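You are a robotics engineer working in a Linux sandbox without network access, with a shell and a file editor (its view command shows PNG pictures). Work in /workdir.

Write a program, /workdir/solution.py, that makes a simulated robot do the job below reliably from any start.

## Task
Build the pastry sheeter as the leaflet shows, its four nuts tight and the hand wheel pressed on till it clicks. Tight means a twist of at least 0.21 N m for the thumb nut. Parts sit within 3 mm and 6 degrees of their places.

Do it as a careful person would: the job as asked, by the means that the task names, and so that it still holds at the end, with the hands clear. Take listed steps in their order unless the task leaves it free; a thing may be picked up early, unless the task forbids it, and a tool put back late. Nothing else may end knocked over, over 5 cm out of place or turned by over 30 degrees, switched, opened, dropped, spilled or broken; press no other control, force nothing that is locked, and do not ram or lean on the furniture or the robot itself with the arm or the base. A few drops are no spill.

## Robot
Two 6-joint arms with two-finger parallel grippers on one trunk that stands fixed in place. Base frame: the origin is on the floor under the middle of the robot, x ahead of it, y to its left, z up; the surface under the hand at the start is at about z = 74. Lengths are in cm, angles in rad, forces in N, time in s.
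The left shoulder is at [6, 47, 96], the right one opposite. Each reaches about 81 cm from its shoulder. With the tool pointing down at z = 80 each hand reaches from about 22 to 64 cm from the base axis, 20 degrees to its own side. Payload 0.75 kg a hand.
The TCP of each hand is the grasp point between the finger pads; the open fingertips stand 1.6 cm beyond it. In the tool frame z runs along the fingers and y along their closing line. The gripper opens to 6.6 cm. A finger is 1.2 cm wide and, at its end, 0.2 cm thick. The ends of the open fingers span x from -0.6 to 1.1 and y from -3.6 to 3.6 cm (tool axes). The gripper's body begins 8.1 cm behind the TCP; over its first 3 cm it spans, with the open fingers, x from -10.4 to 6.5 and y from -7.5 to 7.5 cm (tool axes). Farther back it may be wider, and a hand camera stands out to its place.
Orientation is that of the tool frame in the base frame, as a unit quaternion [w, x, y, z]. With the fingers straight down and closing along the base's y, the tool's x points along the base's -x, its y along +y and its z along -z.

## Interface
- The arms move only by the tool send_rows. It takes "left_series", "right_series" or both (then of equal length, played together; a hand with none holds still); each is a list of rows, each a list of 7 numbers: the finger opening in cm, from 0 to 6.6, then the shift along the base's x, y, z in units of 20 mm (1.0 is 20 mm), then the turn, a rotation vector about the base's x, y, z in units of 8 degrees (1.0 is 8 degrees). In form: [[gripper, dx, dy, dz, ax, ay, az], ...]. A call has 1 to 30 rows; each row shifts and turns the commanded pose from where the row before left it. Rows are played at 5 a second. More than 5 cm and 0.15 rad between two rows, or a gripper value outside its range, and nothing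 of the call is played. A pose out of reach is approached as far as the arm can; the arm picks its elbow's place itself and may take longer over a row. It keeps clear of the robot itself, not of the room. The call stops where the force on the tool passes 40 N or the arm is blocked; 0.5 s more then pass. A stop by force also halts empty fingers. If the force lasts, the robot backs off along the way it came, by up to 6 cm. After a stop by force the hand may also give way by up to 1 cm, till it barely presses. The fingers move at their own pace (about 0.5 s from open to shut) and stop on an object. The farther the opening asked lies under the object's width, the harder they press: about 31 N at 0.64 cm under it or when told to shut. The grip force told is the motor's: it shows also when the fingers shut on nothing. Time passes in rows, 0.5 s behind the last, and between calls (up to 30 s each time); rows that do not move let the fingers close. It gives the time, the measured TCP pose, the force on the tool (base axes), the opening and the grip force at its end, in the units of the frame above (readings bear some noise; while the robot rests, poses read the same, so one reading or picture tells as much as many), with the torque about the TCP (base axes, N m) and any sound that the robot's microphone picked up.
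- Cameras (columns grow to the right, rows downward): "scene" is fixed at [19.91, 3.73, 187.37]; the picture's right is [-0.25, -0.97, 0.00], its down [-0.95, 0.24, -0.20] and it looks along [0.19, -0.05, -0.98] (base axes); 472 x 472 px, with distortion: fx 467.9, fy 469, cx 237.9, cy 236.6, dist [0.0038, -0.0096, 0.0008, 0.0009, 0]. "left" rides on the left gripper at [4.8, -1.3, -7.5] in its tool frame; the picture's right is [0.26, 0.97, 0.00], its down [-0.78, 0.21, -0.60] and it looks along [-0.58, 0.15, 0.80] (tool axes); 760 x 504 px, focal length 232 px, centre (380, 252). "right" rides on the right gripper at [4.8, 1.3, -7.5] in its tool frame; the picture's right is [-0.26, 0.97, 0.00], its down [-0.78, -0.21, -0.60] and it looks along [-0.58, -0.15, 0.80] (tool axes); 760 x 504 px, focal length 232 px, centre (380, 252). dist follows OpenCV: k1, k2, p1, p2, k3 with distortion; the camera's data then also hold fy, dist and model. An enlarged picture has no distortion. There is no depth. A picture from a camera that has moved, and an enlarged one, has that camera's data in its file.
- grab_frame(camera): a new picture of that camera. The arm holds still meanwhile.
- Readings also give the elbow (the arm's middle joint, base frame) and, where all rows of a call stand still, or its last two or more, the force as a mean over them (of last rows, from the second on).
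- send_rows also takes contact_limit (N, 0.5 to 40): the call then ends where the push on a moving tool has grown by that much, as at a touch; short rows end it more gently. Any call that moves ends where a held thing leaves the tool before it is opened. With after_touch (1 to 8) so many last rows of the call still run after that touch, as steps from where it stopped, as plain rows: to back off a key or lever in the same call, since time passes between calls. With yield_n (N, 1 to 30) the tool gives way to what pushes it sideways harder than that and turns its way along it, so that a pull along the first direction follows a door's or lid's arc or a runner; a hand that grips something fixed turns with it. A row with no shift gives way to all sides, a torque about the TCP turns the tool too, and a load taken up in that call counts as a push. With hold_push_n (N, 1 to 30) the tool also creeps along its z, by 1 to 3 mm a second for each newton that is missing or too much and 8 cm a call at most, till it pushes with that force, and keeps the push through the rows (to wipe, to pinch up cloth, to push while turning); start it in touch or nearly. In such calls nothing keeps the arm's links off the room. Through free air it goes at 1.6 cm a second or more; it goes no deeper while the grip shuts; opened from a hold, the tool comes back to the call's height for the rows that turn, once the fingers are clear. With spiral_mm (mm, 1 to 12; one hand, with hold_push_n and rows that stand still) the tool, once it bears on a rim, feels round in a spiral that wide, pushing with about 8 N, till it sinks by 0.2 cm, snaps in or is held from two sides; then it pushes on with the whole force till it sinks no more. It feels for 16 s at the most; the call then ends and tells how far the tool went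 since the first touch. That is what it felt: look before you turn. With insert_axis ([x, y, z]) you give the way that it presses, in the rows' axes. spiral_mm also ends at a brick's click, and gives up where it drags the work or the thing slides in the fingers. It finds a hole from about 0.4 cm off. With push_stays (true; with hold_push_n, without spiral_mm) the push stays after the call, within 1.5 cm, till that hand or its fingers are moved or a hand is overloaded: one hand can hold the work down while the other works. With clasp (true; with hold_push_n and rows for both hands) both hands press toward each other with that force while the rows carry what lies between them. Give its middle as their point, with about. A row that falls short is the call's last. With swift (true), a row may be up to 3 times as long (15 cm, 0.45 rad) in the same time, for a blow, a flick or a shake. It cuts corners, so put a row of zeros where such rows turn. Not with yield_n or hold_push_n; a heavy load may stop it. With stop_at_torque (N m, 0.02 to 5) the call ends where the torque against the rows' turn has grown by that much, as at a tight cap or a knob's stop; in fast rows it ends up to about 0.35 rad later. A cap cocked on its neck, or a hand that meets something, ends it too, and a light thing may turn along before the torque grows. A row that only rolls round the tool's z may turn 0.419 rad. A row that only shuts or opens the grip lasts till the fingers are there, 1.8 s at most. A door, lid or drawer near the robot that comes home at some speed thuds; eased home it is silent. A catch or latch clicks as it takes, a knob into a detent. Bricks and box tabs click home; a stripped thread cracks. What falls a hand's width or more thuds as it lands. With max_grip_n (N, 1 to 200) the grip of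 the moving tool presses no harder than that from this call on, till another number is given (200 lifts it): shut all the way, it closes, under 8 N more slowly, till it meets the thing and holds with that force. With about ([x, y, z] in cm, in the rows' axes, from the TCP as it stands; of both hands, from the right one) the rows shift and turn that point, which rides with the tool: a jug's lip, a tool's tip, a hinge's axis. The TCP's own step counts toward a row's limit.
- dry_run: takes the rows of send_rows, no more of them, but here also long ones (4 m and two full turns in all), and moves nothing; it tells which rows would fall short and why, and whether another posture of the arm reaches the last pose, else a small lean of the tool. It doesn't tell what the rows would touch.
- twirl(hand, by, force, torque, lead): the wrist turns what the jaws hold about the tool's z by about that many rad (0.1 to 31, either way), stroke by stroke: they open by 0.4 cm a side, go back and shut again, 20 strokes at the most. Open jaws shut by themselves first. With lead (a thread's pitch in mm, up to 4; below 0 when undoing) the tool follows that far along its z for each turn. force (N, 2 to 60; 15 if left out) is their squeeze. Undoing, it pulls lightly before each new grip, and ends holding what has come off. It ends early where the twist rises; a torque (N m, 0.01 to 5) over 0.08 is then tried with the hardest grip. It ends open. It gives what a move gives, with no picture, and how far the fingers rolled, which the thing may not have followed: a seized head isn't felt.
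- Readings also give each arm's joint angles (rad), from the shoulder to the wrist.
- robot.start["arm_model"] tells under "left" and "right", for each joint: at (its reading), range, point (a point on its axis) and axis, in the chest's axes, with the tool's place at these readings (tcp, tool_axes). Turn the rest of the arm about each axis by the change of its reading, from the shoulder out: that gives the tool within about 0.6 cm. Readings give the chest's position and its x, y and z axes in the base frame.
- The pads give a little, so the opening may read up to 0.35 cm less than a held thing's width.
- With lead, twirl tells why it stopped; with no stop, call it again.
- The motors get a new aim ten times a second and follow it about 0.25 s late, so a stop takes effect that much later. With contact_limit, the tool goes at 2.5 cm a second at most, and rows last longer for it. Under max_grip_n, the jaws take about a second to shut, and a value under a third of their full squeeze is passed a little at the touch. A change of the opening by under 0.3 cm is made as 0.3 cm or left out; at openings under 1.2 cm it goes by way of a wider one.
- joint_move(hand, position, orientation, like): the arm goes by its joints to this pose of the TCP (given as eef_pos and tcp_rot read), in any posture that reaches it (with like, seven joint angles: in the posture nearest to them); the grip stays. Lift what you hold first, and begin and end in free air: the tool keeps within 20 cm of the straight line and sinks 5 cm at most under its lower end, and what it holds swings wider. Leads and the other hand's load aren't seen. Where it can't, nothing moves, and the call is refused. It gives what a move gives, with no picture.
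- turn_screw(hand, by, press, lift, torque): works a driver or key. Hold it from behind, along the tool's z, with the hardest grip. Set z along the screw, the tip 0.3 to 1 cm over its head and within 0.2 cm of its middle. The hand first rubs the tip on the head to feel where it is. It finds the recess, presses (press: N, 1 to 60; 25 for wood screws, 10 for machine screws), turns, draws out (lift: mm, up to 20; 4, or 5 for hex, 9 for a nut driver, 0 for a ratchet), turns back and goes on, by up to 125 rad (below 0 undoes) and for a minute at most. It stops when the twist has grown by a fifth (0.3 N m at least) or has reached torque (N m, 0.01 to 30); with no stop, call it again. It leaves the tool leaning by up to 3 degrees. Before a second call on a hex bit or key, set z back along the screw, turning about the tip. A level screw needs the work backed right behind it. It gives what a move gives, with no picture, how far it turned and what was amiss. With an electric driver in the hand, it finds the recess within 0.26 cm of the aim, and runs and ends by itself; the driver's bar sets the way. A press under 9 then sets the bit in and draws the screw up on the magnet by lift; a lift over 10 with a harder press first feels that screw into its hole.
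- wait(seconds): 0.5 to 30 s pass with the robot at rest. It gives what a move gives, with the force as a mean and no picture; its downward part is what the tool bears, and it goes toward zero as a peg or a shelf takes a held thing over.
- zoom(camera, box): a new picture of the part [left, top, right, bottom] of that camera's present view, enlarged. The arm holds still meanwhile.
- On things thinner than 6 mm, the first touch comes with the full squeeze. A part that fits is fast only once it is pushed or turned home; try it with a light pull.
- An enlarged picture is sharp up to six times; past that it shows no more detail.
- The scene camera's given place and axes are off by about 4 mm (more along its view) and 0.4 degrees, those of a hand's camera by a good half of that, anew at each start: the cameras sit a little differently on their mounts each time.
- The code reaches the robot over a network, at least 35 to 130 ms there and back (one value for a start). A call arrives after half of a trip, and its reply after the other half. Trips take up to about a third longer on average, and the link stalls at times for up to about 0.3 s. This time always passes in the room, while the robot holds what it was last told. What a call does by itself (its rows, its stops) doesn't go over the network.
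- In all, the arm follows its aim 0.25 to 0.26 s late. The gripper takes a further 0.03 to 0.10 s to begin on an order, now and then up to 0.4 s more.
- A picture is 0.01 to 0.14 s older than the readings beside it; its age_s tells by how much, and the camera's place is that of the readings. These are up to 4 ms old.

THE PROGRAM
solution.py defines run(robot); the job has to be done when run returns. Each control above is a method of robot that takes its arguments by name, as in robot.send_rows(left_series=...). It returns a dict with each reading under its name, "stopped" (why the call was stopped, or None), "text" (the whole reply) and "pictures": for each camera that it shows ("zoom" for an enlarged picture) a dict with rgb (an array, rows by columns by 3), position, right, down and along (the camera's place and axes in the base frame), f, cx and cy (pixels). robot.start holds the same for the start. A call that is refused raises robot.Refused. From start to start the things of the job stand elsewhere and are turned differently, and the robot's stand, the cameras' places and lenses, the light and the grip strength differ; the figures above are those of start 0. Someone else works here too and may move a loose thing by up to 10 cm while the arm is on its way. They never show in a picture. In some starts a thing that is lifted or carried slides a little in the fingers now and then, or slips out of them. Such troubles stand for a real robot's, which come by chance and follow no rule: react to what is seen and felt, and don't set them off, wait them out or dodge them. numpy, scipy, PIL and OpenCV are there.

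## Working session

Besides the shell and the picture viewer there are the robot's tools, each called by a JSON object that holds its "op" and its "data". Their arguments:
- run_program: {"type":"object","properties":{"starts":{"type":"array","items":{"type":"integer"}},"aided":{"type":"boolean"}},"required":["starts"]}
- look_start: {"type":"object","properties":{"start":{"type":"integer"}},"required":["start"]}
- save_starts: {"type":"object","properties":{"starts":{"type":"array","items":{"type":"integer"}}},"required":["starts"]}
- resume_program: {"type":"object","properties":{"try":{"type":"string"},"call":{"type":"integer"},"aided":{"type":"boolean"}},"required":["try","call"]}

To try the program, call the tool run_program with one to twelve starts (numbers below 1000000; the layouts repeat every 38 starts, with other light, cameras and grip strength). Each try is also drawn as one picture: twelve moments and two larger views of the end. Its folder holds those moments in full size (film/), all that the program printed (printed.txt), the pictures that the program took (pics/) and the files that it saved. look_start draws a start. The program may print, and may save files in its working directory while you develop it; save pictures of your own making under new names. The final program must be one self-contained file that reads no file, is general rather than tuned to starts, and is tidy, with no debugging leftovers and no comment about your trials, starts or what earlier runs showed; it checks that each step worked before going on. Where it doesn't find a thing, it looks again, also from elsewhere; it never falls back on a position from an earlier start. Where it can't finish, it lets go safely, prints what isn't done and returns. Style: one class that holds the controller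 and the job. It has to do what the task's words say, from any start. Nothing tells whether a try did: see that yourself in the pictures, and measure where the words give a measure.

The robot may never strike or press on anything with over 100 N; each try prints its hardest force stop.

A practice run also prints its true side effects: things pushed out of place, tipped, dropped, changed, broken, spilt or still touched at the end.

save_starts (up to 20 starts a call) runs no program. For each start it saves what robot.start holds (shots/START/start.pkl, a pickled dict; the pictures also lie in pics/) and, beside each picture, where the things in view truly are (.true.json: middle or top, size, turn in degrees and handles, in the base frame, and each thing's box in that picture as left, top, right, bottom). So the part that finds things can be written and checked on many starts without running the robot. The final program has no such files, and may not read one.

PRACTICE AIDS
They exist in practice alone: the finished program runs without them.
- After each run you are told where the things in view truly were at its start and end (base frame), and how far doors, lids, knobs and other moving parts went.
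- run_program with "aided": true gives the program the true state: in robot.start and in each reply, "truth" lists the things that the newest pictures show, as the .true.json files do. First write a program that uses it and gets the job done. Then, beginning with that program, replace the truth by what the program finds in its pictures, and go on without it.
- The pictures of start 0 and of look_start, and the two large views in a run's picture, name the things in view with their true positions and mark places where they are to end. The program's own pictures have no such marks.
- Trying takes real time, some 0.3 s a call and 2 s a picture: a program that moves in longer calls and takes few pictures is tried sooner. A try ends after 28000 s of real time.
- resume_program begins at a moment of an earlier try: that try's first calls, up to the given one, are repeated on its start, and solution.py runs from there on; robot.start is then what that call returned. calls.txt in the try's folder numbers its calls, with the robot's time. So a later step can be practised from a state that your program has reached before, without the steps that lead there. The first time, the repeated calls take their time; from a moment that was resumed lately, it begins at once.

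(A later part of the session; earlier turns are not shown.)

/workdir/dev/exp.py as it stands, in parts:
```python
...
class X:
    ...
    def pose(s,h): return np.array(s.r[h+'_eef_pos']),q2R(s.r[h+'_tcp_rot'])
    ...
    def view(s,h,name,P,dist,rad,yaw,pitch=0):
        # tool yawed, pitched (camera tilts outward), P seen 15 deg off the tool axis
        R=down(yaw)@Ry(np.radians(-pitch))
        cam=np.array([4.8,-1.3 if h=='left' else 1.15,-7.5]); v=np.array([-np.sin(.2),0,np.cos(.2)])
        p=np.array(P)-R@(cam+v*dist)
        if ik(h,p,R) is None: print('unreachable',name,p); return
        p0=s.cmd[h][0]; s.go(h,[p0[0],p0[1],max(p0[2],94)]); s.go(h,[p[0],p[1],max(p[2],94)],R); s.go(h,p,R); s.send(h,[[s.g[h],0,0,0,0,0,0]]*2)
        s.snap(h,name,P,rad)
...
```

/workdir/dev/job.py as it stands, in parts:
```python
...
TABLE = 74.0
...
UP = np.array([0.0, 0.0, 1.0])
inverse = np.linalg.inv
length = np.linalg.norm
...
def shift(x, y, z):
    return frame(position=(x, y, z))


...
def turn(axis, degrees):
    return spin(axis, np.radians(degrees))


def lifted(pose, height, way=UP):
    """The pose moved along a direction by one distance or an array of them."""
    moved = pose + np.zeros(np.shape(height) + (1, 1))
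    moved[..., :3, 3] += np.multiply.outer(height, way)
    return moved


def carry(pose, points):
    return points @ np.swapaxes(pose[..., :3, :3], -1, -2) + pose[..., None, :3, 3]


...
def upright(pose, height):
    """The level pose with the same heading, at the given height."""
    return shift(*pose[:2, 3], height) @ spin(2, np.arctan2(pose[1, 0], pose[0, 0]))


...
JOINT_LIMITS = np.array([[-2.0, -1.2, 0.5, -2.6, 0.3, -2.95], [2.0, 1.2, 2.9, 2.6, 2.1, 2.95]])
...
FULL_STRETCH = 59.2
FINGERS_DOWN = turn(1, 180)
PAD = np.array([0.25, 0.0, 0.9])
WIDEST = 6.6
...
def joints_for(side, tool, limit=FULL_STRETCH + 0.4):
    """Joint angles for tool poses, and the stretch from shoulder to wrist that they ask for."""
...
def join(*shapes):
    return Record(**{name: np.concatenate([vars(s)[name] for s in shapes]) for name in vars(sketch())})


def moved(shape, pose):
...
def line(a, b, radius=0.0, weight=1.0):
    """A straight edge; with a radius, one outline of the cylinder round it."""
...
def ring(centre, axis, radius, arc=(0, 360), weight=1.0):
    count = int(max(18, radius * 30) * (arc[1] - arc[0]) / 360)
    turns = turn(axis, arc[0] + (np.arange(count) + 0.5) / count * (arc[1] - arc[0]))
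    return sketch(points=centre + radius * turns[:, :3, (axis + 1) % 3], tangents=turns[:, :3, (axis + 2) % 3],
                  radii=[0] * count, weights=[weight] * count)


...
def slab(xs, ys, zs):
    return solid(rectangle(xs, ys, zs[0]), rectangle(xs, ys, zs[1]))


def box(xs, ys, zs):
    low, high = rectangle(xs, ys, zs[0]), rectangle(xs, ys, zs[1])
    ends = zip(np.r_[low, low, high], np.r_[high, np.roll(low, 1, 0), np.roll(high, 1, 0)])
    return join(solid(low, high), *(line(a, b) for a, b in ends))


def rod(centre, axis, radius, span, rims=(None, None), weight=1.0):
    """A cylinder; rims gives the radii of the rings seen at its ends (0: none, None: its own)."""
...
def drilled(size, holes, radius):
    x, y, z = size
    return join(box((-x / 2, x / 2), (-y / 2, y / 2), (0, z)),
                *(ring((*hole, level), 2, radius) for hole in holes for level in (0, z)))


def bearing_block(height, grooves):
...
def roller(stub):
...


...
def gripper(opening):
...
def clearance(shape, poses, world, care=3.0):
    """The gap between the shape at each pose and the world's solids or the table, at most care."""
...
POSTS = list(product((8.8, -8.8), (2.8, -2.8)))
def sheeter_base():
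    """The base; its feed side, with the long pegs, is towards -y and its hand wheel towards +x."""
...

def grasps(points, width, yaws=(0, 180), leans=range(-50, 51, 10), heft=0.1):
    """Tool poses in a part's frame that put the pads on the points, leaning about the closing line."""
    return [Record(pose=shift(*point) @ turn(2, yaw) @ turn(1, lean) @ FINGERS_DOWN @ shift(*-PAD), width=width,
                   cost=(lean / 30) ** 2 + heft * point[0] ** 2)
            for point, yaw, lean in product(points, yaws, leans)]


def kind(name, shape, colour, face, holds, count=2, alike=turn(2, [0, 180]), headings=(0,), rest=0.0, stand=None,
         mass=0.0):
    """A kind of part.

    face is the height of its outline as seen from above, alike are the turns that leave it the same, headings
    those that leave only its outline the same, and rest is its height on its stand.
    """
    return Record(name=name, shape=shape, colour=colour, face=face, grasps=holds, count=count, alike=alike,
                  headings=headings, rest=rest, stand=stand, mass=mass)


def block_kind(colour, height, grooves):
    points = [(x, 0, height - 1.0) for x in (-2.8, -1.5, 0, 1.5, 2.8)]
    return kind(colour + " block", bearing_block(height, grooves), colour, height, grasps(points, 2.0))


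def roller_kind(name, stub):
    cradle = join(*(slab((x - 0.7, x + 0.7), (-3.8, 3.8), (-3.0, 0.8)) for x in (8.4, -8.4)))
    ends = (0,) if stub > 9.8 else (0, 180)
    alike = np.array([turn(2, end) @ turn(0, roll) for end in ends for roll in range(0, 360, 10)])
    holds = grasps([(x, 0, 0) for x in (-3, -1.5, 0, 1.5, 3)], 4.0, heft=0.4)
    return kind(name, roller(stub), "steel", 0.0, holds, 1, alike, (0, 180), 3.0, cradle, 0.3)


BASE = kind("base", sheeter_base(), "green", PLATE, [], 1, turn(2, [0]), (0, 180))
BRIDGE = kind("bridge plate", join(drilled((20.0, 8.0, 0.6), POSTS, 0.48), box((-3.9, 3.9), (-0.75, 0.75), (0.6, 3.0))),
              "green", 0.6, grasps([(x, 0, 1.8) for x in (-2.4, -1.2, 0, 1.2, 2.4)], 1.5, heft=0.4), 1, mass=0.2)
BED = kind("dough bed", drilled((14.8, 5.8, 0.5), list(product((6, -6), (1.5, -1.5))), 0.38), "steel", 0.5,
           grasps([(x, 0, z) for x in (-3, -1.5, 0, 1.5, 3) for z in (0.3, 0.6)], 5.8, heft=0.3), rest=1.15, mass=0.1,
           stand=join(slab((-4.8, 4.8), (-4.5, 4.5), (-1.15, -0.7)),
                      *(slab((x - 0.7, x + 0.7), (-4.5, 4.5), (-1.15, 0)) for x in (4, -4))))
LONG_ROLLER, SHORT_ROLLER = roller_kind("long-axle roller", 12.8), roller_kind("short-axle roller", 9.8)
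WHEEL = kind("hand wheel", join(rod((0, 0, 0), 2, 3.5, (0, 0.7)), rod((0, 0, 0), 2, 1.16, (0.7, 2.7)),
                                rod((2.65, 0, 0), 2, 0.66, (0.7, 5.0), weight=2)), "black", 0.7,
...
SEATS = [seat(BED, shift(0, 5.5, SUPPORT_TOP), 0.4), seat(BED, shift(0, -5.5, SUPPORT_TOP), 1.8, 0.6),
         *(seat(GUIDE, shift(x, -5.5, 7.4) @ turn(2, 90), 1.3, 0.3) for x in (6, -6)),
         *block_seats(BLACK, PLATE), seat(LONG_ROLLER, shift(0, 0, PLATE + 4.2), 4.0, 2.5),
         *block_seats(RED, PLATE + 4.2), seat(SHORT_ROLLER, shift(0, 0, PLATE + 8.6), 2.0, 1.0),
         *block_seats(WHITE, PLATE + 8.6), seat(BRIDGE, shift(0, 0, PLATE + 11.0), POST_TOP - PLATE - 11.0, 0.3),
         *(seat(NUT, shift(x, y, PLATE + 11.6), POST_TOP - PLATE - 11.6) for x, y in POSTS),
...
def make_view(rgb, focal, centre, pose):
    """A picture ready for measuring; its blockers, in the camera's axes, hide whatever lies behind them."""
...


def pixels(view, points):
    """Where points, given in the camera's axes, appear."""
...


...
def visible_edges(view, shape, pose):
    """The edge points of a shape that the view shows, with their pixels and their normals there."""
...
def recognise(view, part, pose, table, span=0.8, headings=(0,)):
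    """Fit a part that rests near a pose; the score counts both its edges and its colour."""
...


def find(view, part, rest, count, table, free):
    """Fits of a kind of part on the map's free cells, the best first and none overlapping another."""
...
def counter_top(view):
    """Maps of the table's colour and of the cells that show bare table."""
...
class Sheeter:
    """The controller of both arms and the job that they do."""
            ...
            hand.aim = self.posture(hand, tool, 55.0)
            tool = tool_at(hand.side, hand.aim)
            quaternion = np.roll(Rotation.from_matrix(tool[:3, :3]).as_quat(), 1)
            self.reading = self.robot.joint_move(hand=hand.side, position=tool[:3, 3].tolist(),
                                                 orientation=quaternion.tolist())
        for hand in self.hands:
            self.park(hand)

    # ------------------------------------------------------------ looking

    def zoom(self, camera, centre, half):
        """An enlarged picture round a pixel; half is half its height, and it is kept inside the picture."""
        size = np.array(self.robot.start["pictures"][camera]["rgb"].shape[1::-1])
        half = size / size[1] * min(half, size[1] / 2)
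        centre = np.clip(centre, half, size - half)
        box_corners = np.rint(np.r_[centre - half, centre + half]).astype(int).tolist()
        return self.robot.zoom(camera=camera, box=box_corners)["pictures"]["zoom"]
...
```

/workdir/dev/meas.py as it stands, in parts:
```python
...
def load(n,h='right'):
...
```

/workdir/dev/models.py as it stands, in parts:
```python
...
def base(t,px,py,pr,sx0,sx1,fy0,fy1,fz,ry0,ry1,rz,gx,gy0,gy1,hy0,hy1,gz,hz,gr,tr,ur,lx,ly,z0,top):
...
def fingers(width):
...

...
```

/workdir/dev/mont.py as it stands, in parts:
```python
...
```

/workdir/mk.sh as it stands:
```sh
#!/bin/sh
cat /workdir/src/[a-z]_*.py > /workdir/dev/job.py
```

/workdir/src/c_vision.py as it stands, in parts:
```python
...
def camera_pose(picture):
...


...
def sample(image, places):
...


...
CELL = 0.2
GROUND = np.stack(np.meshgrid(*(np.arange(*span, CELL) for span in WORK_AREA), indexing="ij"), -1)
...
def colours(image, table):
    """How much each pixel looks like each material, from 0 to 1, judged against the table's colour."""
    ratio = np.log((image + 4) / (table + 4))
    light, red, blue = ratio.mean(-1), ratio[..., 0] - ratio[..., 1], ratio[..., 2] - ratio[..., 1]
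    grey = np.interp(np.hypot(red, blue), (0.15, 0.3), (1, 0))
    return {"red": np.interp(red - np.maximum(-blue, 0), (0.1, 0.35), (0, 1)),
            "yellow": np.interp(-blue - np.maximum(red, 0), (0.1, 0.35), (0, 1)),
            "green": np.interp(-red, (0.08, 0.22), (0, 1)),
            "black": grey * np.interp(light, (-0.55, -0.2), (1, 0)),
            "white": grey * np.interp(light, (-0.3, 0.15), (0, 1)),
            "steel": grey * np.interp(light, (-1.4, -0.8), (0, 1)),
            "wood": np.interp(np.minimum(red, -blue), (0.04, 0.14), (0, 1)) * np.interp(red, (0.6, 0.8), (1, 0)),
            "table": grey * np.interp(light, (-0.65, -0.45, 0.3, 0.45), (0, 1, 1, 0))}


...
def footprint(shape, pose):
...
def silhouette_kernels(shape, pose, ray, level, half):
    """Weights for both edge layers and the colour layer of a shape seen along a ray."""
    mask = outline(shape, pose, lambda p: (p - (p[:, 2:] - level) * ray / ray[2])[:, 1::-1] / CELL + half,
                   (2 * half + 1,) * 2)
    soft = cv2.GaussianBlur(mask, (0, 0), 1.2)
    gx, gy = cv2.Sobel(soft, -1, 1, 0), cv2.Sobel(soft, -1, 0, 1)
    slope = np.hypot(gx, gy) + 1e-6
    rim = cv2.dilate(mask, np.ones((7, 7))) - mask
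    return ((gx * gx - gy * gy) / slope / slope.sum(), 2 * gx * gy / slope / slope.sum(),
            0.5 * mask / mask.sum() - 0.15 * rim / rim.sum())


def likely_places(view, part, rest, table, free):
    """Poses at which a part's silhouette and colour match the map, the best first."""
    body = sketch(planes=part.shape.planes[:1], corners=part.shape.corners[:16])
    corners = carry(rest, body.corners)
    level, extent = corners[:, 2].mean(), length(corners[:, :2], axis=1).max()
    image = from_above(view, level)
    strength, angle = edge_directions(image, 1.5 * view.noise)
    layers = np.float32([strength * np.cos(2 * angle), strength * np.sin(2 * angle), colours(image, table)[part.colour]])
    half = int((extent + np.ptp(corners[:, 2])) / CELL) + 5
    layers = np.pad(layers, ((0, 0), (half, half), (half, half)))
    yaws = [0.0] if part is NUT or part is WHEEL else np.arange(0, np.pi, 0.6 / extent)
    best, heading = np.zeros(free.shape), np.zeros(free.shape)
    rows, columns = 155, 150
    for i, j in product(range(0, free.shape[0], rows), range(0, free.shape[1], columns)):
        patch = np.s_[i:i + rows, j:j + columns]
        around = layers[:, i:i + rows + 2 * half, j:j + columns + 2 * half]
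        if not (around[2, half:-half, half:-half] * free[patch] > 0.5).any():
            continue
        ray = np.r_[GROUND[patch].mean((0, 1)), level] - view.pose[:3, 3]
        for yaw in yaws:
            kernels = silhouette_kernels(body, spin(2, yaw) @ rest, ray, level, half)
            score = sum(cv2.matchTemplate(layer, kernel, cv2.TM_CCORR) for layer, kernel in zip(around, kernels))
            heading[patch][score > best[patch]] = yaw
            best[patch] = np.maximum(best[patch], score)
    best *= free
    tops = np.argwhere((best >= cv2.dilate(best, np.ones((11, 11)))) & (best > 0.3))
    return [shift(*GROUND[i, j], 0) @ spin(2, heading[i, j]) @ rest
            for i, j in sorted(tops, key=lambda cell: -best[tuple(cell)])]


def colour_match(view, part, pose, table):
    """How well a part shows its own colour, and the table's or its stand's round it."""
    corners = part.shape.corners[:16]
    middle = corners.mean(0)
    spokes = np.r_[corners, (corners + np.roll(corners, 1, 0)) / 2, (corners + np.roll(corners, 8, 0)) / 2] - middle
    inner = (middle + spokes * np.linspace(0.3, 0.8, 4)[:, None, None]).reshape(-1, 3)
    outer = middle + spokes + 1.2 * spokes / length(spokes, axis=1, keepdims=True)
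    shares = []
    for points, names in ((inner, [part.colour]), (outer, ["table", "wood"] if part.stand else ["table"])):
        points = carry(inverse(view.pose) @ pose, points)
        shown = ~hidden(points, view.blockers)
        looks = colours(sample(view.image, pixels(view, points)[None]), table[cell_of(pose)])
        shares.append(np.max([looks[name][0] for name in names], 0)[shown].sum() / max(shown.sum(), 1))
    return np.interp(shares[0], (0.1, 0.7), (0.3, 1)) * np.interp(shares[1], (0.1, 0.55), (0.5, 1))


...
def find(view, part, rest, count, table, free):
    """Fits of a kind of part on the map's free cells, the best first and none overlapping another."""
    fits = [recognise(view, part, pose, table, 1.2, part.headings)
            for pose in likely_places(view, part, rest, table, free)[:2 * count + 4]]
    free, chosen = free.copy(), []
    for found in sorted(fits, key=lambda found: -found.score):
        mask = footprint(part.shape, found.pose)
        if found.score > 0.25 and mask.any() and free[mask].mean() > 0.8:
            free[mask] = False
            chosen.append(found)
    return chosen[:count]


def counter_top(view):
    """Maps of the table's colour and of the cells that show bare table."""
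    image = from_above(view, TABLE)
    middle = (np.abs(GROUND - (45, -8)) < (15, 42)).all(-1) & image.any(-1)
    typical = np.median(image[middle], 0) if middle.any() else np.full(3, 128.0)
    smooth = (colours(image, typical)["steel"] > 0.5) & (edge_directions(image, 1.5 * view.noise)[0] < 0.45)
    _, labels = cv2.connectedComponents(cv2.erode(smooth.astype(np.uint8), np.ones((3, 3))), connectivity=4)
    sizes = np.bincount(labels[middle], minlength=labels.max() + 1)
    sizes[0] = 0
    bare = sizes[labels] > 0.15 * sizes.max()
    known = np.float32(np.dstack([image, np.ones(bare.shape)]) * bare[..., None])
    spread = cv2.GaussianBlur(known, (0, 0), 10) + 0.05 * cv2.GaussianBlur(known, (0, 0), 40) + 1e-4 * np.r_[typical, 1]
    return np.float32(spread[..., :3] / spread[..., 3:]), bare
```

View /workdir/pics/m.png

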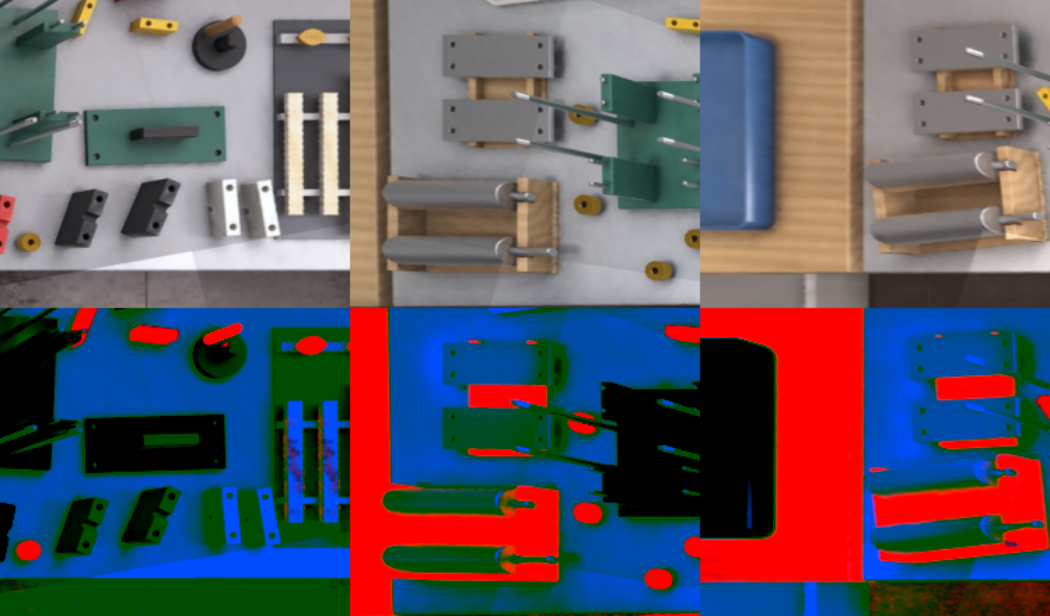

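```bash
cd /workdir && python - <<'E'
p='src/c_vision.py'; s=open(p).read()
s=s.replace('''"white": grey * np.interp(light, (-0.3, 0.15), (0, 1)),''','''"white": grey * np.interp(light, (-0.8, -0.4, 0.15), (0, 0.5, 1)),''')
s=s.replace('''    """Weights for both edge layers and the colour layer of a shape seen along a ray."""''','''    """Weights for both edge layers, its own colour and the colour round it, of a shape seen along a ray."""''')
s=s.replace('''    return ((gx * gx - gy * gy) / slope / slope.sum(), 2 * gx * gy / slope / slope.sum(),
            0.5 * mask / mask.sum() - 0.15 * rim / rim.sum())''','''    return ((gx * gx - gy * gy) / slope / slope.sum(), 2 * gx * gy / slope / slope.sum(),
            0.5 * mask / mask.sum() - 0.15 * rim / rim.sum(), 0.4 * rim / rim.sum())''')
s=s.replace('''    layers = np.float32([strength * np.cos(2 * angle), strength * np.sin(2 * angle), colours(image, table)[part.colour]])
''','''    looks = colours(image, table)
    layers = np.float32([strength * np.cos(2 * angle), strength * np.sin(2 * angle), looks[part.colour],
                         looks["wood" if on_stand(part, rest) else "table"]])
''')
s=s.replace('''def likely_places(''','''def on_stand(part, pose):
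    return part.stand is not None and abs(pose[2, 3] - TABLE - part.rest) < 0.5


def likely_places(''')
s=s.replace('''["table", "wood"] if part.stand else ["table"]''','''["table", "wood"] if on_stand(part, pose) else ["table"]''')
s=s.replace("& (best > 0.3))","& (best > 0.45))").replace("[:2 * count + 4]]","[:2 * count + 6]]")
open(p,'w').write(s)
E
./mk.sh; python dev/tfind.py
```

```text
0 16.8s n2.1 bas 0.56/0.3 yaw -90/-90 bri 0.63/0.2 dou 0.77/0.2  0.68/0.2 ( 0.42/15) lon 0.32/0.3 ( 0.28/1) sho 0.40/1.1 ( 0.32/13) han 0.62/10.9 ( 0.25/1) red 0.71/0.4  0.68/0.4 bla 0.76/0.3  0.72/0.3 ( 0.41/9) whi 0.70/0.3  0.68/0.5 ( 0.50/17) dou 0.78/0.3  0.78/0.2 ( 0.39/12) thu 0.76/0.3  0.73/6.6  0.72/0.3  0.72/5.4 ( 0.31/14)
1 19.6s n1.3 bas 0.43/1.4 yaw -90/-90 bri 0.76/1.1 dou 0.70/1.5  0.60/1.9 ( 0.38/2) lon 0.63/3.2 ( 0.50/2) sho 0.65/1.4 ( 0.40/7) han 0.66/19.5 ( 0.34/4) red 0.81/1.0  0.73/1.2 bla 0.77/1.3  0.77/1.0 ( 0.29/12) whi 0.76/1.1  0.71/1.2 ( 0.48/15) dou 0.82/1.5  0.81/1.8 ( 0.30/1) thu 0.74/1.5  0.73/6.9  0.68/6.2  0.65/1.2 ( 0.36/20)
10 21.4s n1.1 bas 0.68/1.5 yaw -93/-93 bri 0.75/1.6 dou 0.79/1.3  0.77/1.4 ( 0.41/4) lon 0.37/0.7 ( 0.35/18) sho 0.53/1.4 ( 0.36/18) han 0.68/12.8 ( 0.33/2) red 0.76/1.6  0.74/1.6 bla 0.81/1.6  0.74/1.5 ( 0.35/12) whi 0.77/1.6  0.76/1.6 ( 0.45/13) dou 0.86/1.6  0.83/1.6 ( 0.34/13) thu 0.73/5.3  0.71/17.2  0.70/1.5  0.69/1.5 ( 0.41/28)
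13 18.7s n1.3 bas 0.68/0.8 yaw -87/-87 bri 0.73/0.7 dou 0.81/0.6  0.76/0.7 ( 0.52/11) lon 0.39/1.1 ( 0.36/12) sho 0.59/0.5 ( 0.35/12) han 0.69/12.6 ( 0.31/0) red 0.77/0.7  0.75/0.7 bla 0.76/0.7  0.71/0.7 ( 0.42/8) whi 0.71/0.7  0.71/0.7 ( 0.46/12) dou 0.83/0.7  0.81/0.7 ( 0.49/13) thu 0.83/6.5  0.83/0.7  0.76/14.4  0.73/0.8 ( 0.27/28)
3 20.0s n1.9 bas 0.57/0.8 yaw -90/-90 bri 0.72/1.1 dou 0.67/2.4  0.63/2.7 ( 0.46/10) lon 0.46/3.9 ( 0.36/3) sho 0.49/2.9 ( 0.30/8) han 0.62/11.2 ( 0.28/2) red 0.76/1.3  0.70/1.1 bla 0.76/1.4  0.71/2.0 ( 0.31/11) whi 0.79/1.3  0.75/1.6 ( 0.42/5) dou 0.81/2.0  0.80/2.7 ( 0.42/6) thu 0.67/5.6  0.66/3.0  0.64/2.5  0.64/8.0 ( 0.32/19)
4 20.8s n1.6 bas 0.66/0.9 yaw -176/-176 bri 0.65/0.9 dou 0.80/1.0  0.78/1.0 ( 0.47/8) lon 0.46/1.5 ( 0.34/1) sho 0.39/0.9 ( 0.27/8) han 0.61/11.1 ( 0.27/15) red 0.81/1.0  0.74/1.0 bla 0.75/0.9  0.73/1.0 ( 0.38/10) whi 0.77/1.0  0.68/1.2 ( 0.50/16) dou 0.86/1.1  0.78/1.2 ( 0.47/15) thu 0.85/6.8  0.83/9.3  0.78/0.9  0.73/1.1 ( 0.33/17)
6 17.0s n1.7 bas 0.56/0.6 yaw -90/-90 bri 0.64/0.7 dou 0.77/0.5  0.71/0.5 ( 0.37/13) lon 0.52/1.8 ( 0.34/18) sho 0.40/0.5 ( 0.29/23) han 0.61/10.5 ( 0.29/25) red 0.75/0.5  0.72/0.5 bla 0.69/0.5  0.67/0.6 ( 0.34/25) whi 0.78/0.6  0.68/0.8 ( 0.38/9) dou 0.79/0.7  0.74/0.6 ( 0.33/10) thu 0.68/0.6  0.67/10.6  0.65/0.6  0.63/6.0 ( 0.26/16)
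9 18.2s n1.6 bas 0.67/0.7 yaw -3/-3 bri 0.72/0.4 dou 0.86/0.7  0.84/0.7 ( 0.57/13) lon 0.58/0.9 ( 0.30/5) sho 0.46/0.5 ( 0.33/13) han 0.66/10.0 ( 0.30/14) red 0.77/0.7  0.77/0.8 bla 0.79/1.0  0.78/1.0 ( 0.56/1) whi 0.83/0.7  0.68/0.7 ( 0.45/8) dou 0.88/0.6  0.85/0.7 thu 0.76/0.6  0.76/8.3  0.75/6.9  0.74/0.7
```

```bash
cd /workdir && cat > /tmp/dbg.py <<'E'
import sys,pickle,time,json,glob; sys.path.insert(0,'/workdir/dev')
from job import *
ims=[]
for s in (0,4,13):
    v=make_view(*pickle.load(open(f'runs/012_start{s}/scene.pkl','rb'))); table,bare=counter_top(v); free=np.ones(bare.shape,bool)
    F=find(v,SHORT_ROLLER,shift(0,0,77),2,table,free)
    its=[]
    for x in F:
        l=recognise(v,LONG_ROLLER,x.pose,table,0.8,(0,180)); print(s,round(x.score,2),round(l.score,2),x.pose[:3,3].round(1),l.pose[:3,3].round(1))
        its.append((SHORT_ROLLER.shape,x.pose) if x.score>l.score else (LONG_ROLLER.shape,l.pose))
    c=pixels(v,carry(inverse(v.pose),np.array([x.pose[:3,3] for x in F]))).mean(0).astype(int)
    o=c-(190,110); im=cv2.resize(v.rgb[o[1]:o[1]+220,o[0]:o[0]+380,::-1].clip(0,255).astype(np.uint8),None,fx=2,fy=2,interpolation=cv2.INTER_CUBIC)
    for sh,T in its:
        for p in (visible_edges(v,sh,T).places-o+.5)*2-.5: cv2.circle(im,(int(round(p[0]*8)),int(round(p[1]*8))),6,(255,0,255),-1,cv2.LINE_AA,3)
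    ims.append(im)
cv2.imwrite('pics/m.png',np.hstack(ims[:2]))
E
python /tmp/dbg.py
```

```text
0 0.41 0.32 [34.2 27.8 76.9] [34.2 27.8 76.9]
0 0.4 0.27 [26.6 26.3 77.2] [26.7 26.7 76.3]
4 0.44 0.46 [33.1 17.3 77.2] [33.3 17.6 76.7]
4 0.39 0.33 [40.6 18.4 77.2] [40.7 18.3 77.2]
13 0.59 0.36 [26.2 19.7 76.7] [26.3 20.1 75.9]
13 0.58 0.39 [33.6 21.1 76.5] [33.6 21.1 76.6]
```

View /workdir/pics/m.png

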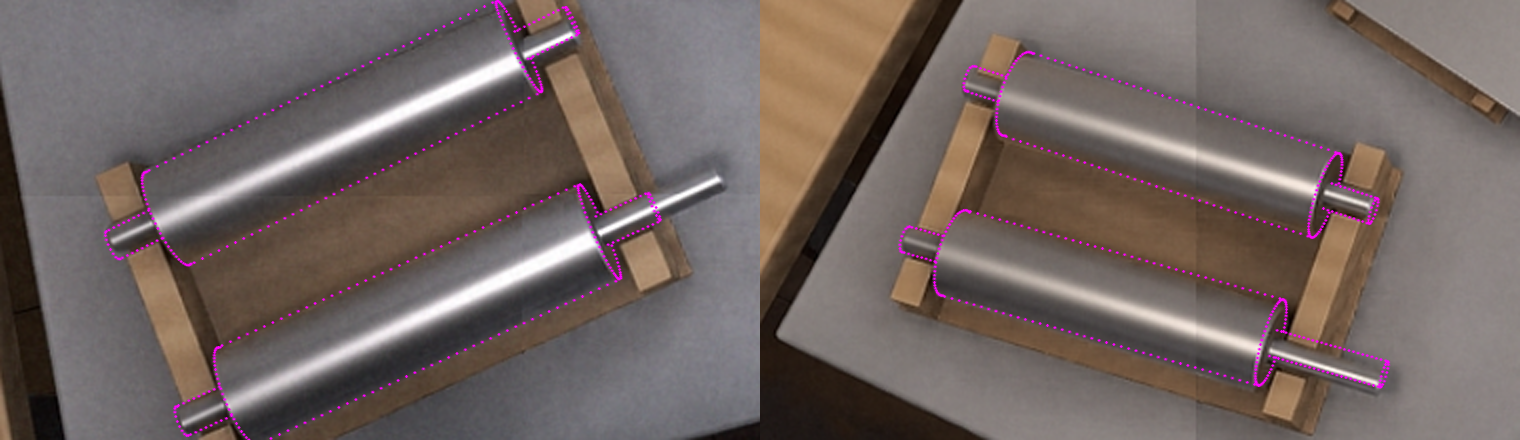

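```bash
cd /workdir && python - <<'E'
import json
for s in range(20):
    tr=json.load(open(f'shots/{s}/pics/000_scene.true.json'))['things']
    b=tr[0]; print(s,b['centre'][:2],b['yaw'],b['foot_top_z'][0],len(tr),end=' | ')
    if s%2: print()
E
cat dev/mont.py; sed -n 1,12p runs/012_start0/calls.txt | cut -c1-160; ls runs/012_start0 runs/012_start0/pics | head -30; python -c "
import cv2,glob
print([cv2.imread(f).shape for f in sorted(glob.glob('/workdir/runs/012_start0/pics/*.png'))[:6]])"
```

```text
0 [46.4, 2.0] -90.0 74.0 16 | 1 [47.0, -12.5] -90.0 74.0 16 | 
2 [42.0, -7.5] -90.0 74.0 16 | 3 [42.0, 2.5] -90.0 74.0 16 | 
4 [49.6, -11.5] -176.0 74.0 16 | 5 [42.0, -17.5] -90.0 74.0 16 | 
6 [42.0, 2.5] -90.0 74.0 16 | 7 [49.1, 2.0] 87.0 74.0 16 | 
8 [40.9, -2.5] -90.0 74.0 16 | 9 [51.5, -15.0] -3.0 74.0 16 | 
10 [48.7, -3.2] -93.0 74.0 16 | 11 [46.9, 2.2] -91.0 74.0 16 | 
12 [41.9, -16.4] -87.0 74.0 16 | 13 [42.6, -8.3] -87.0 74.0 16 | 
14 [41.5, 3.1] -87.0 74.0 16 | 15 [46.1, -0.3] -87.0 74.0 16 | 
16 [47.0, 7.5] -90.0 74.0 16 | 17 [48.6, 2.5] 96.0 74.0 16 | 
18 [42.5, 3.5] -92.0 74.0 16 | 19 [42.0, -2.5] -90.0 74.0 16 | 
import sys,cv2,numpy as np,glob
def mont(files,cols,out='/workdir/pics/m.png',scale=1.0):
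    ims=[cv2.imread(f) if isinstance(f,str) else f for f in files]
    ims=[cv2.resize(i,None,fx=scale,fy=scale,interpolation=cv2.INTER_AREA) if scale!=1 else i for i in ims]
    H=max(i.shape[0] for i in ims);W=max(i.shape[1] for i in ims)
    rows=(len(ims)+cols-1)//cols
    M=np.zeros((rows*H,cols*W,3),np.uint8)
    for k,i in enumerate(ims): M[k//cols*H:k//cols*H+i.shape[0],k%cols*W:k%cols*W+i.shape[1]]=i
    cv2.imwrite(out,M)
if __name__=='__main__':
    mont(sys.argv[3:],int(sys.argv[1]),scale=float(sys.argv[2]))
1 1.0 s joint_move
2 1.7 s joint_move
3 4.8 s send_rows
4 7.8 s send_rows
5 7.9 s zoom
6 8.0 s zoom
7 8.1 s zoom
8 8.1 s zoom
9 8.2 s zoom
10 8.2 s zoom
11 8.3 s zoom
12 8.4 s zoom
runs/012_start0:
calls.txt
film
film.png
pics
printed.txt
scene.pkl
scene.png
solution.py

runs/012_start0/pics:
000_left.json
000_left.png
000_right.json
000_right.png
000_scene.json
000_scene.png
006_zoom.json
006_zoom.png
007_zoom.json
007_zoom.png
008_zoom.json
008_zoom.png
009_zoom.json
009_zoom.png
010_zoom.json
010_zoom.png
011_zoom.json
011_zoom.png
012_zoom.json
[(504, 760, 3), (504, 760, 3), (472, 472, 3), (472, 472, 3), (472, 472, 3), (472, 472, 3)]
```

```bash
cd /workdir && git init -q 2>/dev/null; mv src/d_motion.py src/e_motion.py && python - <<'E'
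p='src/e_motion.py'; s=open(p).read()
a=s.index('    # ------------------------------------------------------------ looking')
open('src/f_looking.py','w').write('\n'+s[a:]); open(p,'w').write(s[:a].rstrip('\n')+'\n')

p='src/b_sheeter.py'; s=open(p).read()
a=s.index('def grasps('); b=s.index('KINDS =')
s=s[:a]+'''def grasps(points, width, yaws=(0, 180), leans=range(-50, 51, 10), heft=0.1):
    """Tool poses in a part's frame that put the pads on the points, leaning about the closing line."""
    return [Record(pose=shift(*point) @ turn(2, yaw) @ turn(1, lean) @ FINGERS_DOWN @ shift(*-PAD), width=width,
                   cost=heft * point[0] ** 2)
            for point, yaw, lean in product(points, yaws, leans)]


def kind(name, shape, colour, holds, count=2, alike=turn(2, [0, 180]), headings=(0,), rest=0.0, stand=None, mass=0.0):
    """A kind of part.

    alike are the turns that leave it the same, headings those that leave only its outline the same, and rest is
    its height on its stand.
    """
    return Record(name=name, shape=shape, colour=colour, grasps=holds, count=count, alike=alike,
                  headings=headings, rest=rest, stand=stand, mass=mass)


def block_kind(colour, height, grooves):
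    points = [(x, 0, height - 1.0) for x in (-2.8, -1.5, 0, 1.5, 2.8)]
    return kind(colour + " block", bearing_block(height, grooves), colour, grasps(points, 2.0))


def roller_kind(name, stub):
    cradle = join(*(slab((x - 0.7, x + 0.7), (-3.8, 3.8), (-3.0, 0.8)) for x in (8.4, -8.4)))
    ends = (0,) if stub > 9.8 else (0, 180)
    alike = np.array([turn(2, end) @ turn(0, roll) for end in ends for roll in range(0, 360, 10)])
    holds = grasps([(x, 0, 0) for x in (-3, -1.5, 0, 1.5, 3)], 4.0, heft=0.4)
    return kind(name, roller(stub), "steel", holds, 1, alike, rest=3.0, stand=cradle, mass=0.3)


BASE = kind("base", sheeter_base(), "green", [], 1, turn(2, [0]), (0, 180))
BRIDGE = kind("bridge plate", join(drilled((20.0, 8.0, 0.6), POSTS, 0.48), box((-3.9, 3.9), (-0.75, 0.75), (0.6, 3.0))),
              "green", grasps([(x, 0, 1.8) for x in (-2.4, -1.2, 0, 1.2, 2.4)], 1.5, heft=0.4), 1, mass=0.2)
BED = kind("dough bed", drilled((14.8, 5.8, 0.5), list(product((6, -6), (1.5, -1.5))), 0.38), "steel",
           grasps([(x, 0, 0.35) for x in (-4.5, -3, -1.5, 0, 1.5, 3, 4.5)], 5.8, heft=0.25), rest=1.15, mass=0.1,
           stand=join(slab((-4.8, 4.8), (-4.5, 4.5), (-1.15, -0.7)),
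                      *(slab((x - 0.7, x + 0.7), (-4.5, 4.5), (-1.15, 0)) for x in (4, -4))))
LONG_ROLLER, SHORT_ROLLER = roller_kind("long-axle roller", 12.8), roller_kind("short-axle roller", 9.8)
WHEEL = kind("hand wheel", join(rod((0, 0, 0), 2, 3.5, (0, 0.7)), rod((0, 0, 0), 2, 1.16, (0.7, 2.7)),
                                rod((2.65, 0, 0), 2, 0.66, (0.7, 5.0), weight=2)), "black",
             grasps([(0, 0, 1.9)], 2.3, range(0, 360, 15), range(-60, 61, 10)), 1, turn(2, [0]),
             range(0, 360, 12), mass=0.1)
BLACK, RED, WHITE = block_kind("black", 4.2, [4.2]), block_kind("red", 4.4, [0, 4.4]), block_kind("white", 2.4, [0])
GUIDE = kind("dough guide", drilled((5.4, 1.4, 1.8), [(1.5, 0), (-1.5, 0)], 0.38), "yellow",
             grasps([(x, 0, 1.15) for x in (-1.5, 0, 1.5)], 1.4) + grasps([(0, 0, 1.15)], 5.4, (90, 270)))
NUT = kind("thumb nut", join(rod((0, 0, 0), 2, 1.37, (0, 1.5)), ring((0, 0, 1.5), 2, 0.49, weight=2)), "yellow",
           grasps([(0, 0, 1.15)], 2.75, (0,)), 4, turn(2, np.arange(0, 360, 15)))
'''+s[b:]
open(p,'w').write(s)

p='src/c_vision.py'; s=open(p).read()
s=s.replace('''def counter_top(view):''','''def stub_evidence(view, pose):
    """How much the picture looks like an axle where a roller's long stub would be."""
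    grid = np.array(list(product(np.linspace(10.5, 12.4, 12), np.linspace(-1.1, 1.1, 15), (0,))))
    strip = sample(view.image, pixels(view, carry(inverse(view.pose) @ pose, grid)).reshape(12, 15, 2))
    return length(np.diff(np.median(np.log(strip + 10), 0), axis=0), axis=1).sum()


def counter_top(view):''')
open(p,'w').write(s)
E
cat > src/d_planning.py <<'E'


# ---------------------------------------------------------------- choosing grasps

HOPELESS = 40.0
BULK = np.array([(x, side * y, z) for side in (1, -1) for x, y, z in (
    (-2.8, 7.6, -7.4), (2.5, 7.6, -7.4), (6.4, 2.4, -6.9), (-10.5, 2.3, -9.4), (-11.4, 2.3, -12.3), (0, 3.5, -23.0))])


def strain(hand, tools):
    """What it costs an arm to hold its tool at the poses: stretch, joint limits, lean, the table and the leaflet."""
    joints, stretch = joints_for(hand.side, tools)
    joints = joints - hand.offsets
    room = np.minimum(joints - JOINT_LIMITS[0], JOINT_LIMITS[1] - joints).min(-1)
    x, _, z = np.moveaxis(carry(tools, BULK), -1, 0)
    beyond = (x - 0.25 * (z - TABLE)).max(-1) - np.maximum(61, tools[..., 0, 3] + 3)
    lean = np.degrees(np.arccos(np.clip(-tools[..., 2, 2], -1, 1)))
    return (np.interp(stretch, (52, 56, 58.3, FULL_STRETCH, 59.4), (0, 0.5, 3, 10, 100))
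            + np.interp(room, (-0.02, 0, 0.2), (100, 3, 0)) + np.interp(beyond, (0, 3, 5), (0, 10, 100))
            + np.interp(z.min(-1) - TABLE, (0.5, 1, 2.5, 6), (100, 8, 2, 0)) + (lean / 35) ** 2)


def crowding(gaps):
    return np.interp(gaps, (0.03, 0.15, 0.5, 1.0), (100, 3, 0.5, 0))


def spread_for(grasp, slack):
    return round(min(grasp.width + slack, WIDEST), 1)


def site(poses, world, slack, entry=3.0, fall=0.0, way=UP):
    """Where a part is taken or left: its equally good poses, and the slack of the open fingers."""
    return Record(poses=poses, world=world, slack=slack, entry=entry, fall=fall, way=way, known={})


def site_strain(hand, grasp, place):
    tools = place.poses @ grasp.pose
    return np.maximum(strain(hand, tools), strain(hand, lifted(tools, place.entry + 1, place.way)))


def approach(hand, grasp, place):
    """The best way for a hand with a grasp to work at a site: the part's pose, and how early to let go."""
    key = hand.side, grasp.pose.tobytes()
    if key not in place.known:
        best, costs = Record(cost=HOPELESS, pose=None, fall=0.0), site_strain(hand, grasp, place)
        falls = np.linspace(0, place.fall, int(place.fall / 0.3) + 1)
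        for k in np.argsort(costs)[:8]:
            if costs[k] >= best.cost:
                break
            tools = lifted(place.poses[k] @ grasp.pose, np.r_[falls, place.fall + 1.5, place.fall + 3.5], place.way)
            gaps = clearance(gripper(spread_for(grasp, place.slack)), tools, place.world, 1.0)
            totals = costs[k] + crowding(np.minimum.accumulate(gaps[::-1])[::-1][:-2]) + 1.5 * falls
            if totals.min() < best.cost:
                best = Record(cost=totals.min(), pose=place.poses[k], fall=falls[totals.argmin()])
        place.known[key] = best
    return place.known[key]


def cheapest(options, rough, exact, patience=np.inf):
    """The option with the lowest exact cost, which is never under its rough one; None if all are hopeless."""
    best, lowest = None, HOPELESS
    for k in np.argsort(rough):
        if rough[k] >= lowest or patience <= 0:
            break
        outcome = exact(*options[k])
        if outcome.cost < lowest:
            best, lowest = outcome, outcome.cost
        patience -= outcome.cost < HOPELESS
    return best


def meeting_in_air(part, giver, give, taker, take, world):
    """A pose in which one hand can hold a part out for the other."""
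    aloft = shift(0, 0, 200)
    holding = moved(gripper(spread_for(give, 1.0)), aloft @ give.pose)
    gaps = clearance(gripper(spread_for(take, 1.2)), aloft @ part.alike @ take.pose, holding, 1.5)
    if gaps.max() < 0.6:
        return Record(cost=HOPELESS)
    spots = np.array([shift(x, y, z) @ turn(2, yaw) for x, y, z, yaw in
                      product((30, 38), (-10, 0, 10), (84, 95), range(0, 360, 30))])
    poses = (spots[:, None] @ part.alike).reshape(-1, 4, 4)
    costs = strain(giver, poses @ give.pose) + (poses[:, 2, 3] - 84) / 10
    some = np.argsort(costs)[:600]
    takes = part.alike[gaps >= 0.6] @ take.pose
    totals = costs[some, None] + strain(taker, poses[some, None] @ takes) + 2 * (1.5 - gaps[gaps >= 0.6])

    def exact(k, j):
        pose = poses[some[k]]
        gap = min(clearance(shape, np.array([pose @ local]), world)[0] for shape, local in (
            (part.shape, np.eye(4)), (gripper(WIDEST), give.pose), (gripper(WIDEST), takes[j])))
        return Record(cost=totals[k, j] + np.interp(gap, (1, 3), (100, 0)), pose=pose, in_air=True)

    options = list(enumerate(totals.argmin(1)))
    return cheapest(options, totals.min(1), exact) or Record(cost=HOPELESS)


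def meeting_on_table(part, giver, give, taker, take, world, spots):
    """A free spot at which one hand can set a part down for the other, or for itself."""
    rest = TABLE - part.shape.corners[:, 2].min()
    poses = np.array([shift(x, y, rest) for x, y in spots]).reshape(-1, 1, 4, 4) @ turn(2, np.arange(0, 360, 30))
    poses = poses.reshape(-1, 4, 4)
    alike = part.alike[part.alike[:, 2, 2] > 0.99][::2 if len(part.alike) > 4 else 1]
    costs = strain(giver, poses @ give.pose) + strain(taker, poses[:, None] @ alike @ take.pose).min(1)

    def exact(pose):
        cost = (approach(giver, give, site(pose[None], world, 0.8)).cost
                + approach(taker, take, site(pose @ alike, world, 1.2)).cost)
        return Record(cost=cost, pose=pose, in_air=False)

    some = np.argsort(costs)[:60]
    return cheapest(poses[some, None], costs[some], exact, 6) or Record(cost=HOPELESS)
E
cat > src/g_choosing.py <<'E'

    # ------------------------------------------------------------ choosing

    def seat_site(self, seat):
        way = self.base[:3, :3] @ seat.way
        return site(self.base @ seat.poses, self.world(), 0.6, seat.entry, seat.fall, way)

    def free_spots(self, part):
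        """Places on the bare table with room for a kind of part."""
        free = self.bare.copy()
        for other in self.parts:
            free[footprint(other.kind.shape, other.pose)] &= self.holder(other) is not None
        free[footprint(BASE.shape, self.base)] = False
        room = CELL * cv2.distanceTransform(np.pad(free, 1).astype(np.uint8), cv2.DIST_L2, 5)[1:-1, 1:-1]
        needed = length(part.shape.corners[:, :2], axis=1).max() + 0.5
        return GROUND[::8, ::8][room[::8, ::8] > needed]

    def holds(self, part):
        """The hands and grasps that may take a part, each with its site (None for the grasp that holds it now)."""
        holder = self.holder(part)
        if holder:
            return [(holder, holder.grasp, None)]
        place = site(part.pose @ part.kind.alike, self.world(), 1.2)
        return [(hand, grasp, place) for hand in self.hands for grasp in part.kind.grasps]

    def plan(self, parts, seat):
        """The best way to bring one of the parts to its seat: a pick, and a meeting if one grasp will not do."""
        goal, world, spots = self.seat_site(seat), self.world(), self.free_spots(seat.kind)
        picks = [(part, *hold) for part in parts for hold in self.holds(part)]
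        pick_costs = np.array([part.doubt + grasp.cost + site_strain(hand, grasp, place).min() if place else 0.0
                               for part, hand, grasp, place in picks])

        def taken(part, hand, grasp, place):
            way = approach(hand, grasp, place) if place else Record(cost=0.0, pose=part.pose)
            return Record(cost=way.cost + grasp.cost + part.doubt, part=part, hand=hand, grasp=grasp, pose=way.pose,
                          meeting=None)

        def direct(*pick):
            plan = taken(*pick)
            plan.cost += approach(plan.hand, plan.grasp, goal).cost if plan.cost < HOPELESS else 0
            return plan

        def relayed(pick, taker, take):
            plan = taken(*pick)
            plan.cost += RELAY + take.cost + approach(taker, take, goal).cost
            if plan.cost < HOPELESS:
                both = seat.kind, plan.hand, plan.grasp, taker, take, world
                plan.meeting = meeting_in_air(*both) if seat.kind.stand else meeting_on_table(*both, spots)
                plan.meeting.taker, plan.meeting.take = taker, take
                plan.cost += plan.meeting.cost / 2 if plan.meeting.cost < HOPELESS else HOPELESS
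            return plan

        best = cheapest(picks, pick_costs + [site_strain(*pick[1:3], goal).min() for pick in picks], direct)
        takes = list(product(self.hands, seat.kind.grasps))
        take_costs = np.array([RELAY + take.cost + site_strain(taker, take, goal).min() for taker, take in takes])
        rough = pick_costs[:, None] + take_costs
        pairs = [(i, j) for i, j in np.argwhere(rough < (best.cost - 1 if best else HOPELESS))
                 if picks[i][1] is not takes[j][0] or not seat.kind.stand]
        other = cheapest([(picks[i], *takes[j]) for i, j in pairs], [rough[pair] for pair in pairs], relayed,
                         30 if seat.kind.stand else 4)
        return min((plan for plan in (best, other) if plan), key=lambda plan: plan.cost, default=None)
E
sed -i 's/^HOPELESS = 40.0/HOPELESS, RELAY = 50.0, 5.0/' src/d_planning.py
cat > dev/tplan.py <<'E'
import sys,pickle,time,json,glob; sys.path.insert(0,'/workdir/dev')
from job import *
def load(s):
    st=pickle.load(open(f'/workdir/shots/{s}/start.pkl','rb')); S=Sheeter(Record(start=st))
    tr=json.load(open(f'/workdir/shots/{s}/pics/000_scene.true.json'))['things']
    key={'black':BLACK,'red ':RED,'white':WHITE,'long-':LONG_ROLLER,'short':SHORT_ROLLER,'bed':BED,'guide':GUIDE,'bridge':BRIDGE,'nut':NUT,'wheel':WHEEL}
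    S.base=shift(*tr[0]['centre'][:2],74)@turn(2,tr[0]['yaw'])
    for t in tr[1:]:
        k=next((v for n,v in key.items() if n in t['name']),None)
        if k is None: continue
        yaw=t['yaw']+(90 if k.name.endswith(('block','guide','roller')) else 0)
        T=shift(*t['centre'][:2],74+k.rest)@turn(2,yaw)
        S.parts.append(Record(kind=k,pose=T,seat=None,doubt=0.0))
        if k.stand: S.stands.append((k.stand,T))
    p=st['pictures']['scene']; v=make_view(cv2.resize(p['rgb'],None,fx=3,fy=3),p['f']*3,(p['cx']*3,p['cy']*3),camera_pose(p))
    table,S.bare=counter_top(v)
    if not any(q.kind is WHEEL for q in S.parts):
        F=find(v,WHEEL,shift(0,0,74),1,table,np.ones(S.bare.shape,bool))
        if F and F[0].score>.4: S.parts.append(Record(kind=WHEEL,pose=upright(F[0].pose,74),seat=None,doubt=0.0))
    return S
def desc(g):
    z=g.pose[:3,2]; return '%+.1f/%+.0f%s'%(carry(g.pose,PAD[None])[0,0],np.degrees(np.arcsin(z[0] if abs(z[1])<.01 else np.hypot(*z[:2]))),'*' if g.width==5.4 else '')
if __name__=='__main__':
  for s in map(int,sys.argv[1:]):
    S=load(s); out=[]; t0=time.time()
    for seat in SEATS:
        parts=[p for p in S.parts if p.kind is seat.kind and p.seat is None]
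        if not parts: continue
        t=time.time(); P=S.plan(parts,seat)
        if P is None: out.append(seat.kind.name.split()[-1][:3].upper()+':NONE'); P=Record(part=parts[0])
        else:
            m=P.meeting; h,g=(m.taker,m.take) if m else (P.hand,P.grasp); a=approach(h,g,S.seat_site(seat))
            if P.cost>7 or a.fall>2.5: out.append('%s %.0f %s%s%s%s'%(seat.kind.name[:2]+seat.kind.name.split()[-1][:2],P.cost,P.hand.side[0],desc(P.grasp),(' >%s%s%s'%('A' if m.in_air else 'T',h.side[0],desc(g)) if m else ''),' f%.1f'%a.fall if a.fall else ''))
        P.part.pose=S.base@seat.pose; P.part.seat=seat
    print(s,'%.0fs'%(time.time()-t0),' | '.join(out),flush=True)
E
./mk.sh; (python dev/tplan.py 0 2 > /tmp/a.txt 2>&1 & python dev/tplan.py 1 4 >/tmp/b.txt 2>&1; wait); cat /tmp/a.txt /tmp/b.txt
```

```text
0 61s dobe 11 l+1.5/-20 | GUI:NONE | loro 45 l-1.5/-0 f2.5 | BLO:NONE | BLO:NONE | hawh 7 r+0.0/+30
2 9s dobe 17 l-1.5/+20 >Ar+4.5/-20 | dogu 14 l+0.0/+30* >Tr+0.0/+0* | GUI:NONE | blbl 12 r+0.0/-20 f3.4 | ROL:NONE | thnu 10 l+0.0/+20 >Tr+0.0/+0
1 27s dobe 17 l+0.0/-0 >Ar-4.5/+50 | dobe 18 l-1.5/+20 >Ar+4.5/-20 f0.3 | dogu 13 r+1.5/-30 f0.3 | dogu 17 l+0.0/+20* | blbl 20 r-2.8/+20 >Tr+0.0/-30 f4.0 | ROL:NONE | NUT:NONE | hawh 8 r+0.0/+30
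4 16s dobe 17 l+1.5/-20 >Ar-4.5/+20 | BED:NONE | dogu 9 r+0.0/+30* f0.3 | blbl 25 r+0.0/-40 f3.1 | ROL:NONE | rebl 12 r-2.8/+40 | whbl 18 r+1.5/-10 >Tr+1.5/-40 f1.6 | hawh 7 r+0.0/-30
```

```bash
cd /workdir && cat > /tmp/dbg.py <<'E'
import sys; sys.path.insert(0,'/workdir/dev')
from tplan import *
np.set_printoptions(precision=2,suppress=True,linewidth=200)
B=shift(0,0,74); W=moved(BASE.shape,B)
for seat in SEATS:
    G=[g for g in seat.kind.grasps if abs(carry(g.pose,PAD[None])[0,0])<.01 and g.pose[2,2]<-.99][:4 if seat.kind is GUIDE else 2]
    for g in G[::1]:
        tools=lifted(B@seat.pose@g.pose,np.array([0,.5,1,1.5,2,2.5,3,4]),seat.way)
        if g is G[0] or seat.kind is GUIDE and g is G[2]: print(seat.kind.name,g.width,clearance(gripper(spread_for(g,.6)),tools,W,1.0))
    W=join(W,moved(seat.kind.shape,B@seat.pose))
E
python /tmp/dbg.py
```

```text
dough bed 5.8 [1. 1. 1. 1. 1. 1. 1. 1.]
dough bed 5.8 [1. 1. 1. 1. 1. 1. 1. 1.]
dough guide 1.4 [-0.7  -0.2  -0.22 -0.06  0.11  0.28  0.37  0.73]
dough guide 5.4 [0.25 0.25 0.3  0.4  0.5  0.58 0.71 0.92]
dough guide 1.4 [-0.7  -0.2  -0.22 -0.06  0.11  0.28  0.37  0.73]
dough guide 5.4 [0.25 0.25 0.24 0.32 0.32 0.48 0.54 0.88]
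black block 2.0 [-0.64 -0.64 -0.35  0.15  0.51  0.65  1.    1.  ]
black block 2.0 [-0.64 -0.64 -0.35  0.15  0.51  0.65  1.    1.  ]
long-axle roller 4.0 [ 0.    0.   -0.2  -0.1   0.1   0.08  0.4   1.  ]
red block 2.0 [0.65 1.   1.   1.   1.   1.   1.   1.  ]
red block 2.0 [0.65 1.   1.   1.   1.   1.   1.   1.  ]
short-axle roller 4.0 [1. 1. 1. 1. 1. 1. 1. 1.]
white block 2.0 [-0.22 -0.22 -0.22  0.18  0.65  1.    1.    1.  ]
white block 2.0 [-0.22 -0.22 -0.22  0.18  0.65  1.    1.    1.  ]
bridge plate 1.5 [1. 1. 1. 1. 1. 1. 1. 1.]
thumb nut 2.75 [0.45 0.95 1.   1.   1.   1.   1.   1.  ]
thumb nut 2.75 [0.45 0.95 1.   1.   1.   1.   1.   1.  ]
thumb nut 2.75 [0.45 0.95 1.   1.   1.   1.   1.   1.  ]
thumb nut 2.75 [0.45 0.95 1.   1.   1.   1.   1.   1.  ]
hand wheel 2.3 [-6.15 -6.15 -6.15 -6.15 -6.15 -6.15 -6.15 -6.15]
```

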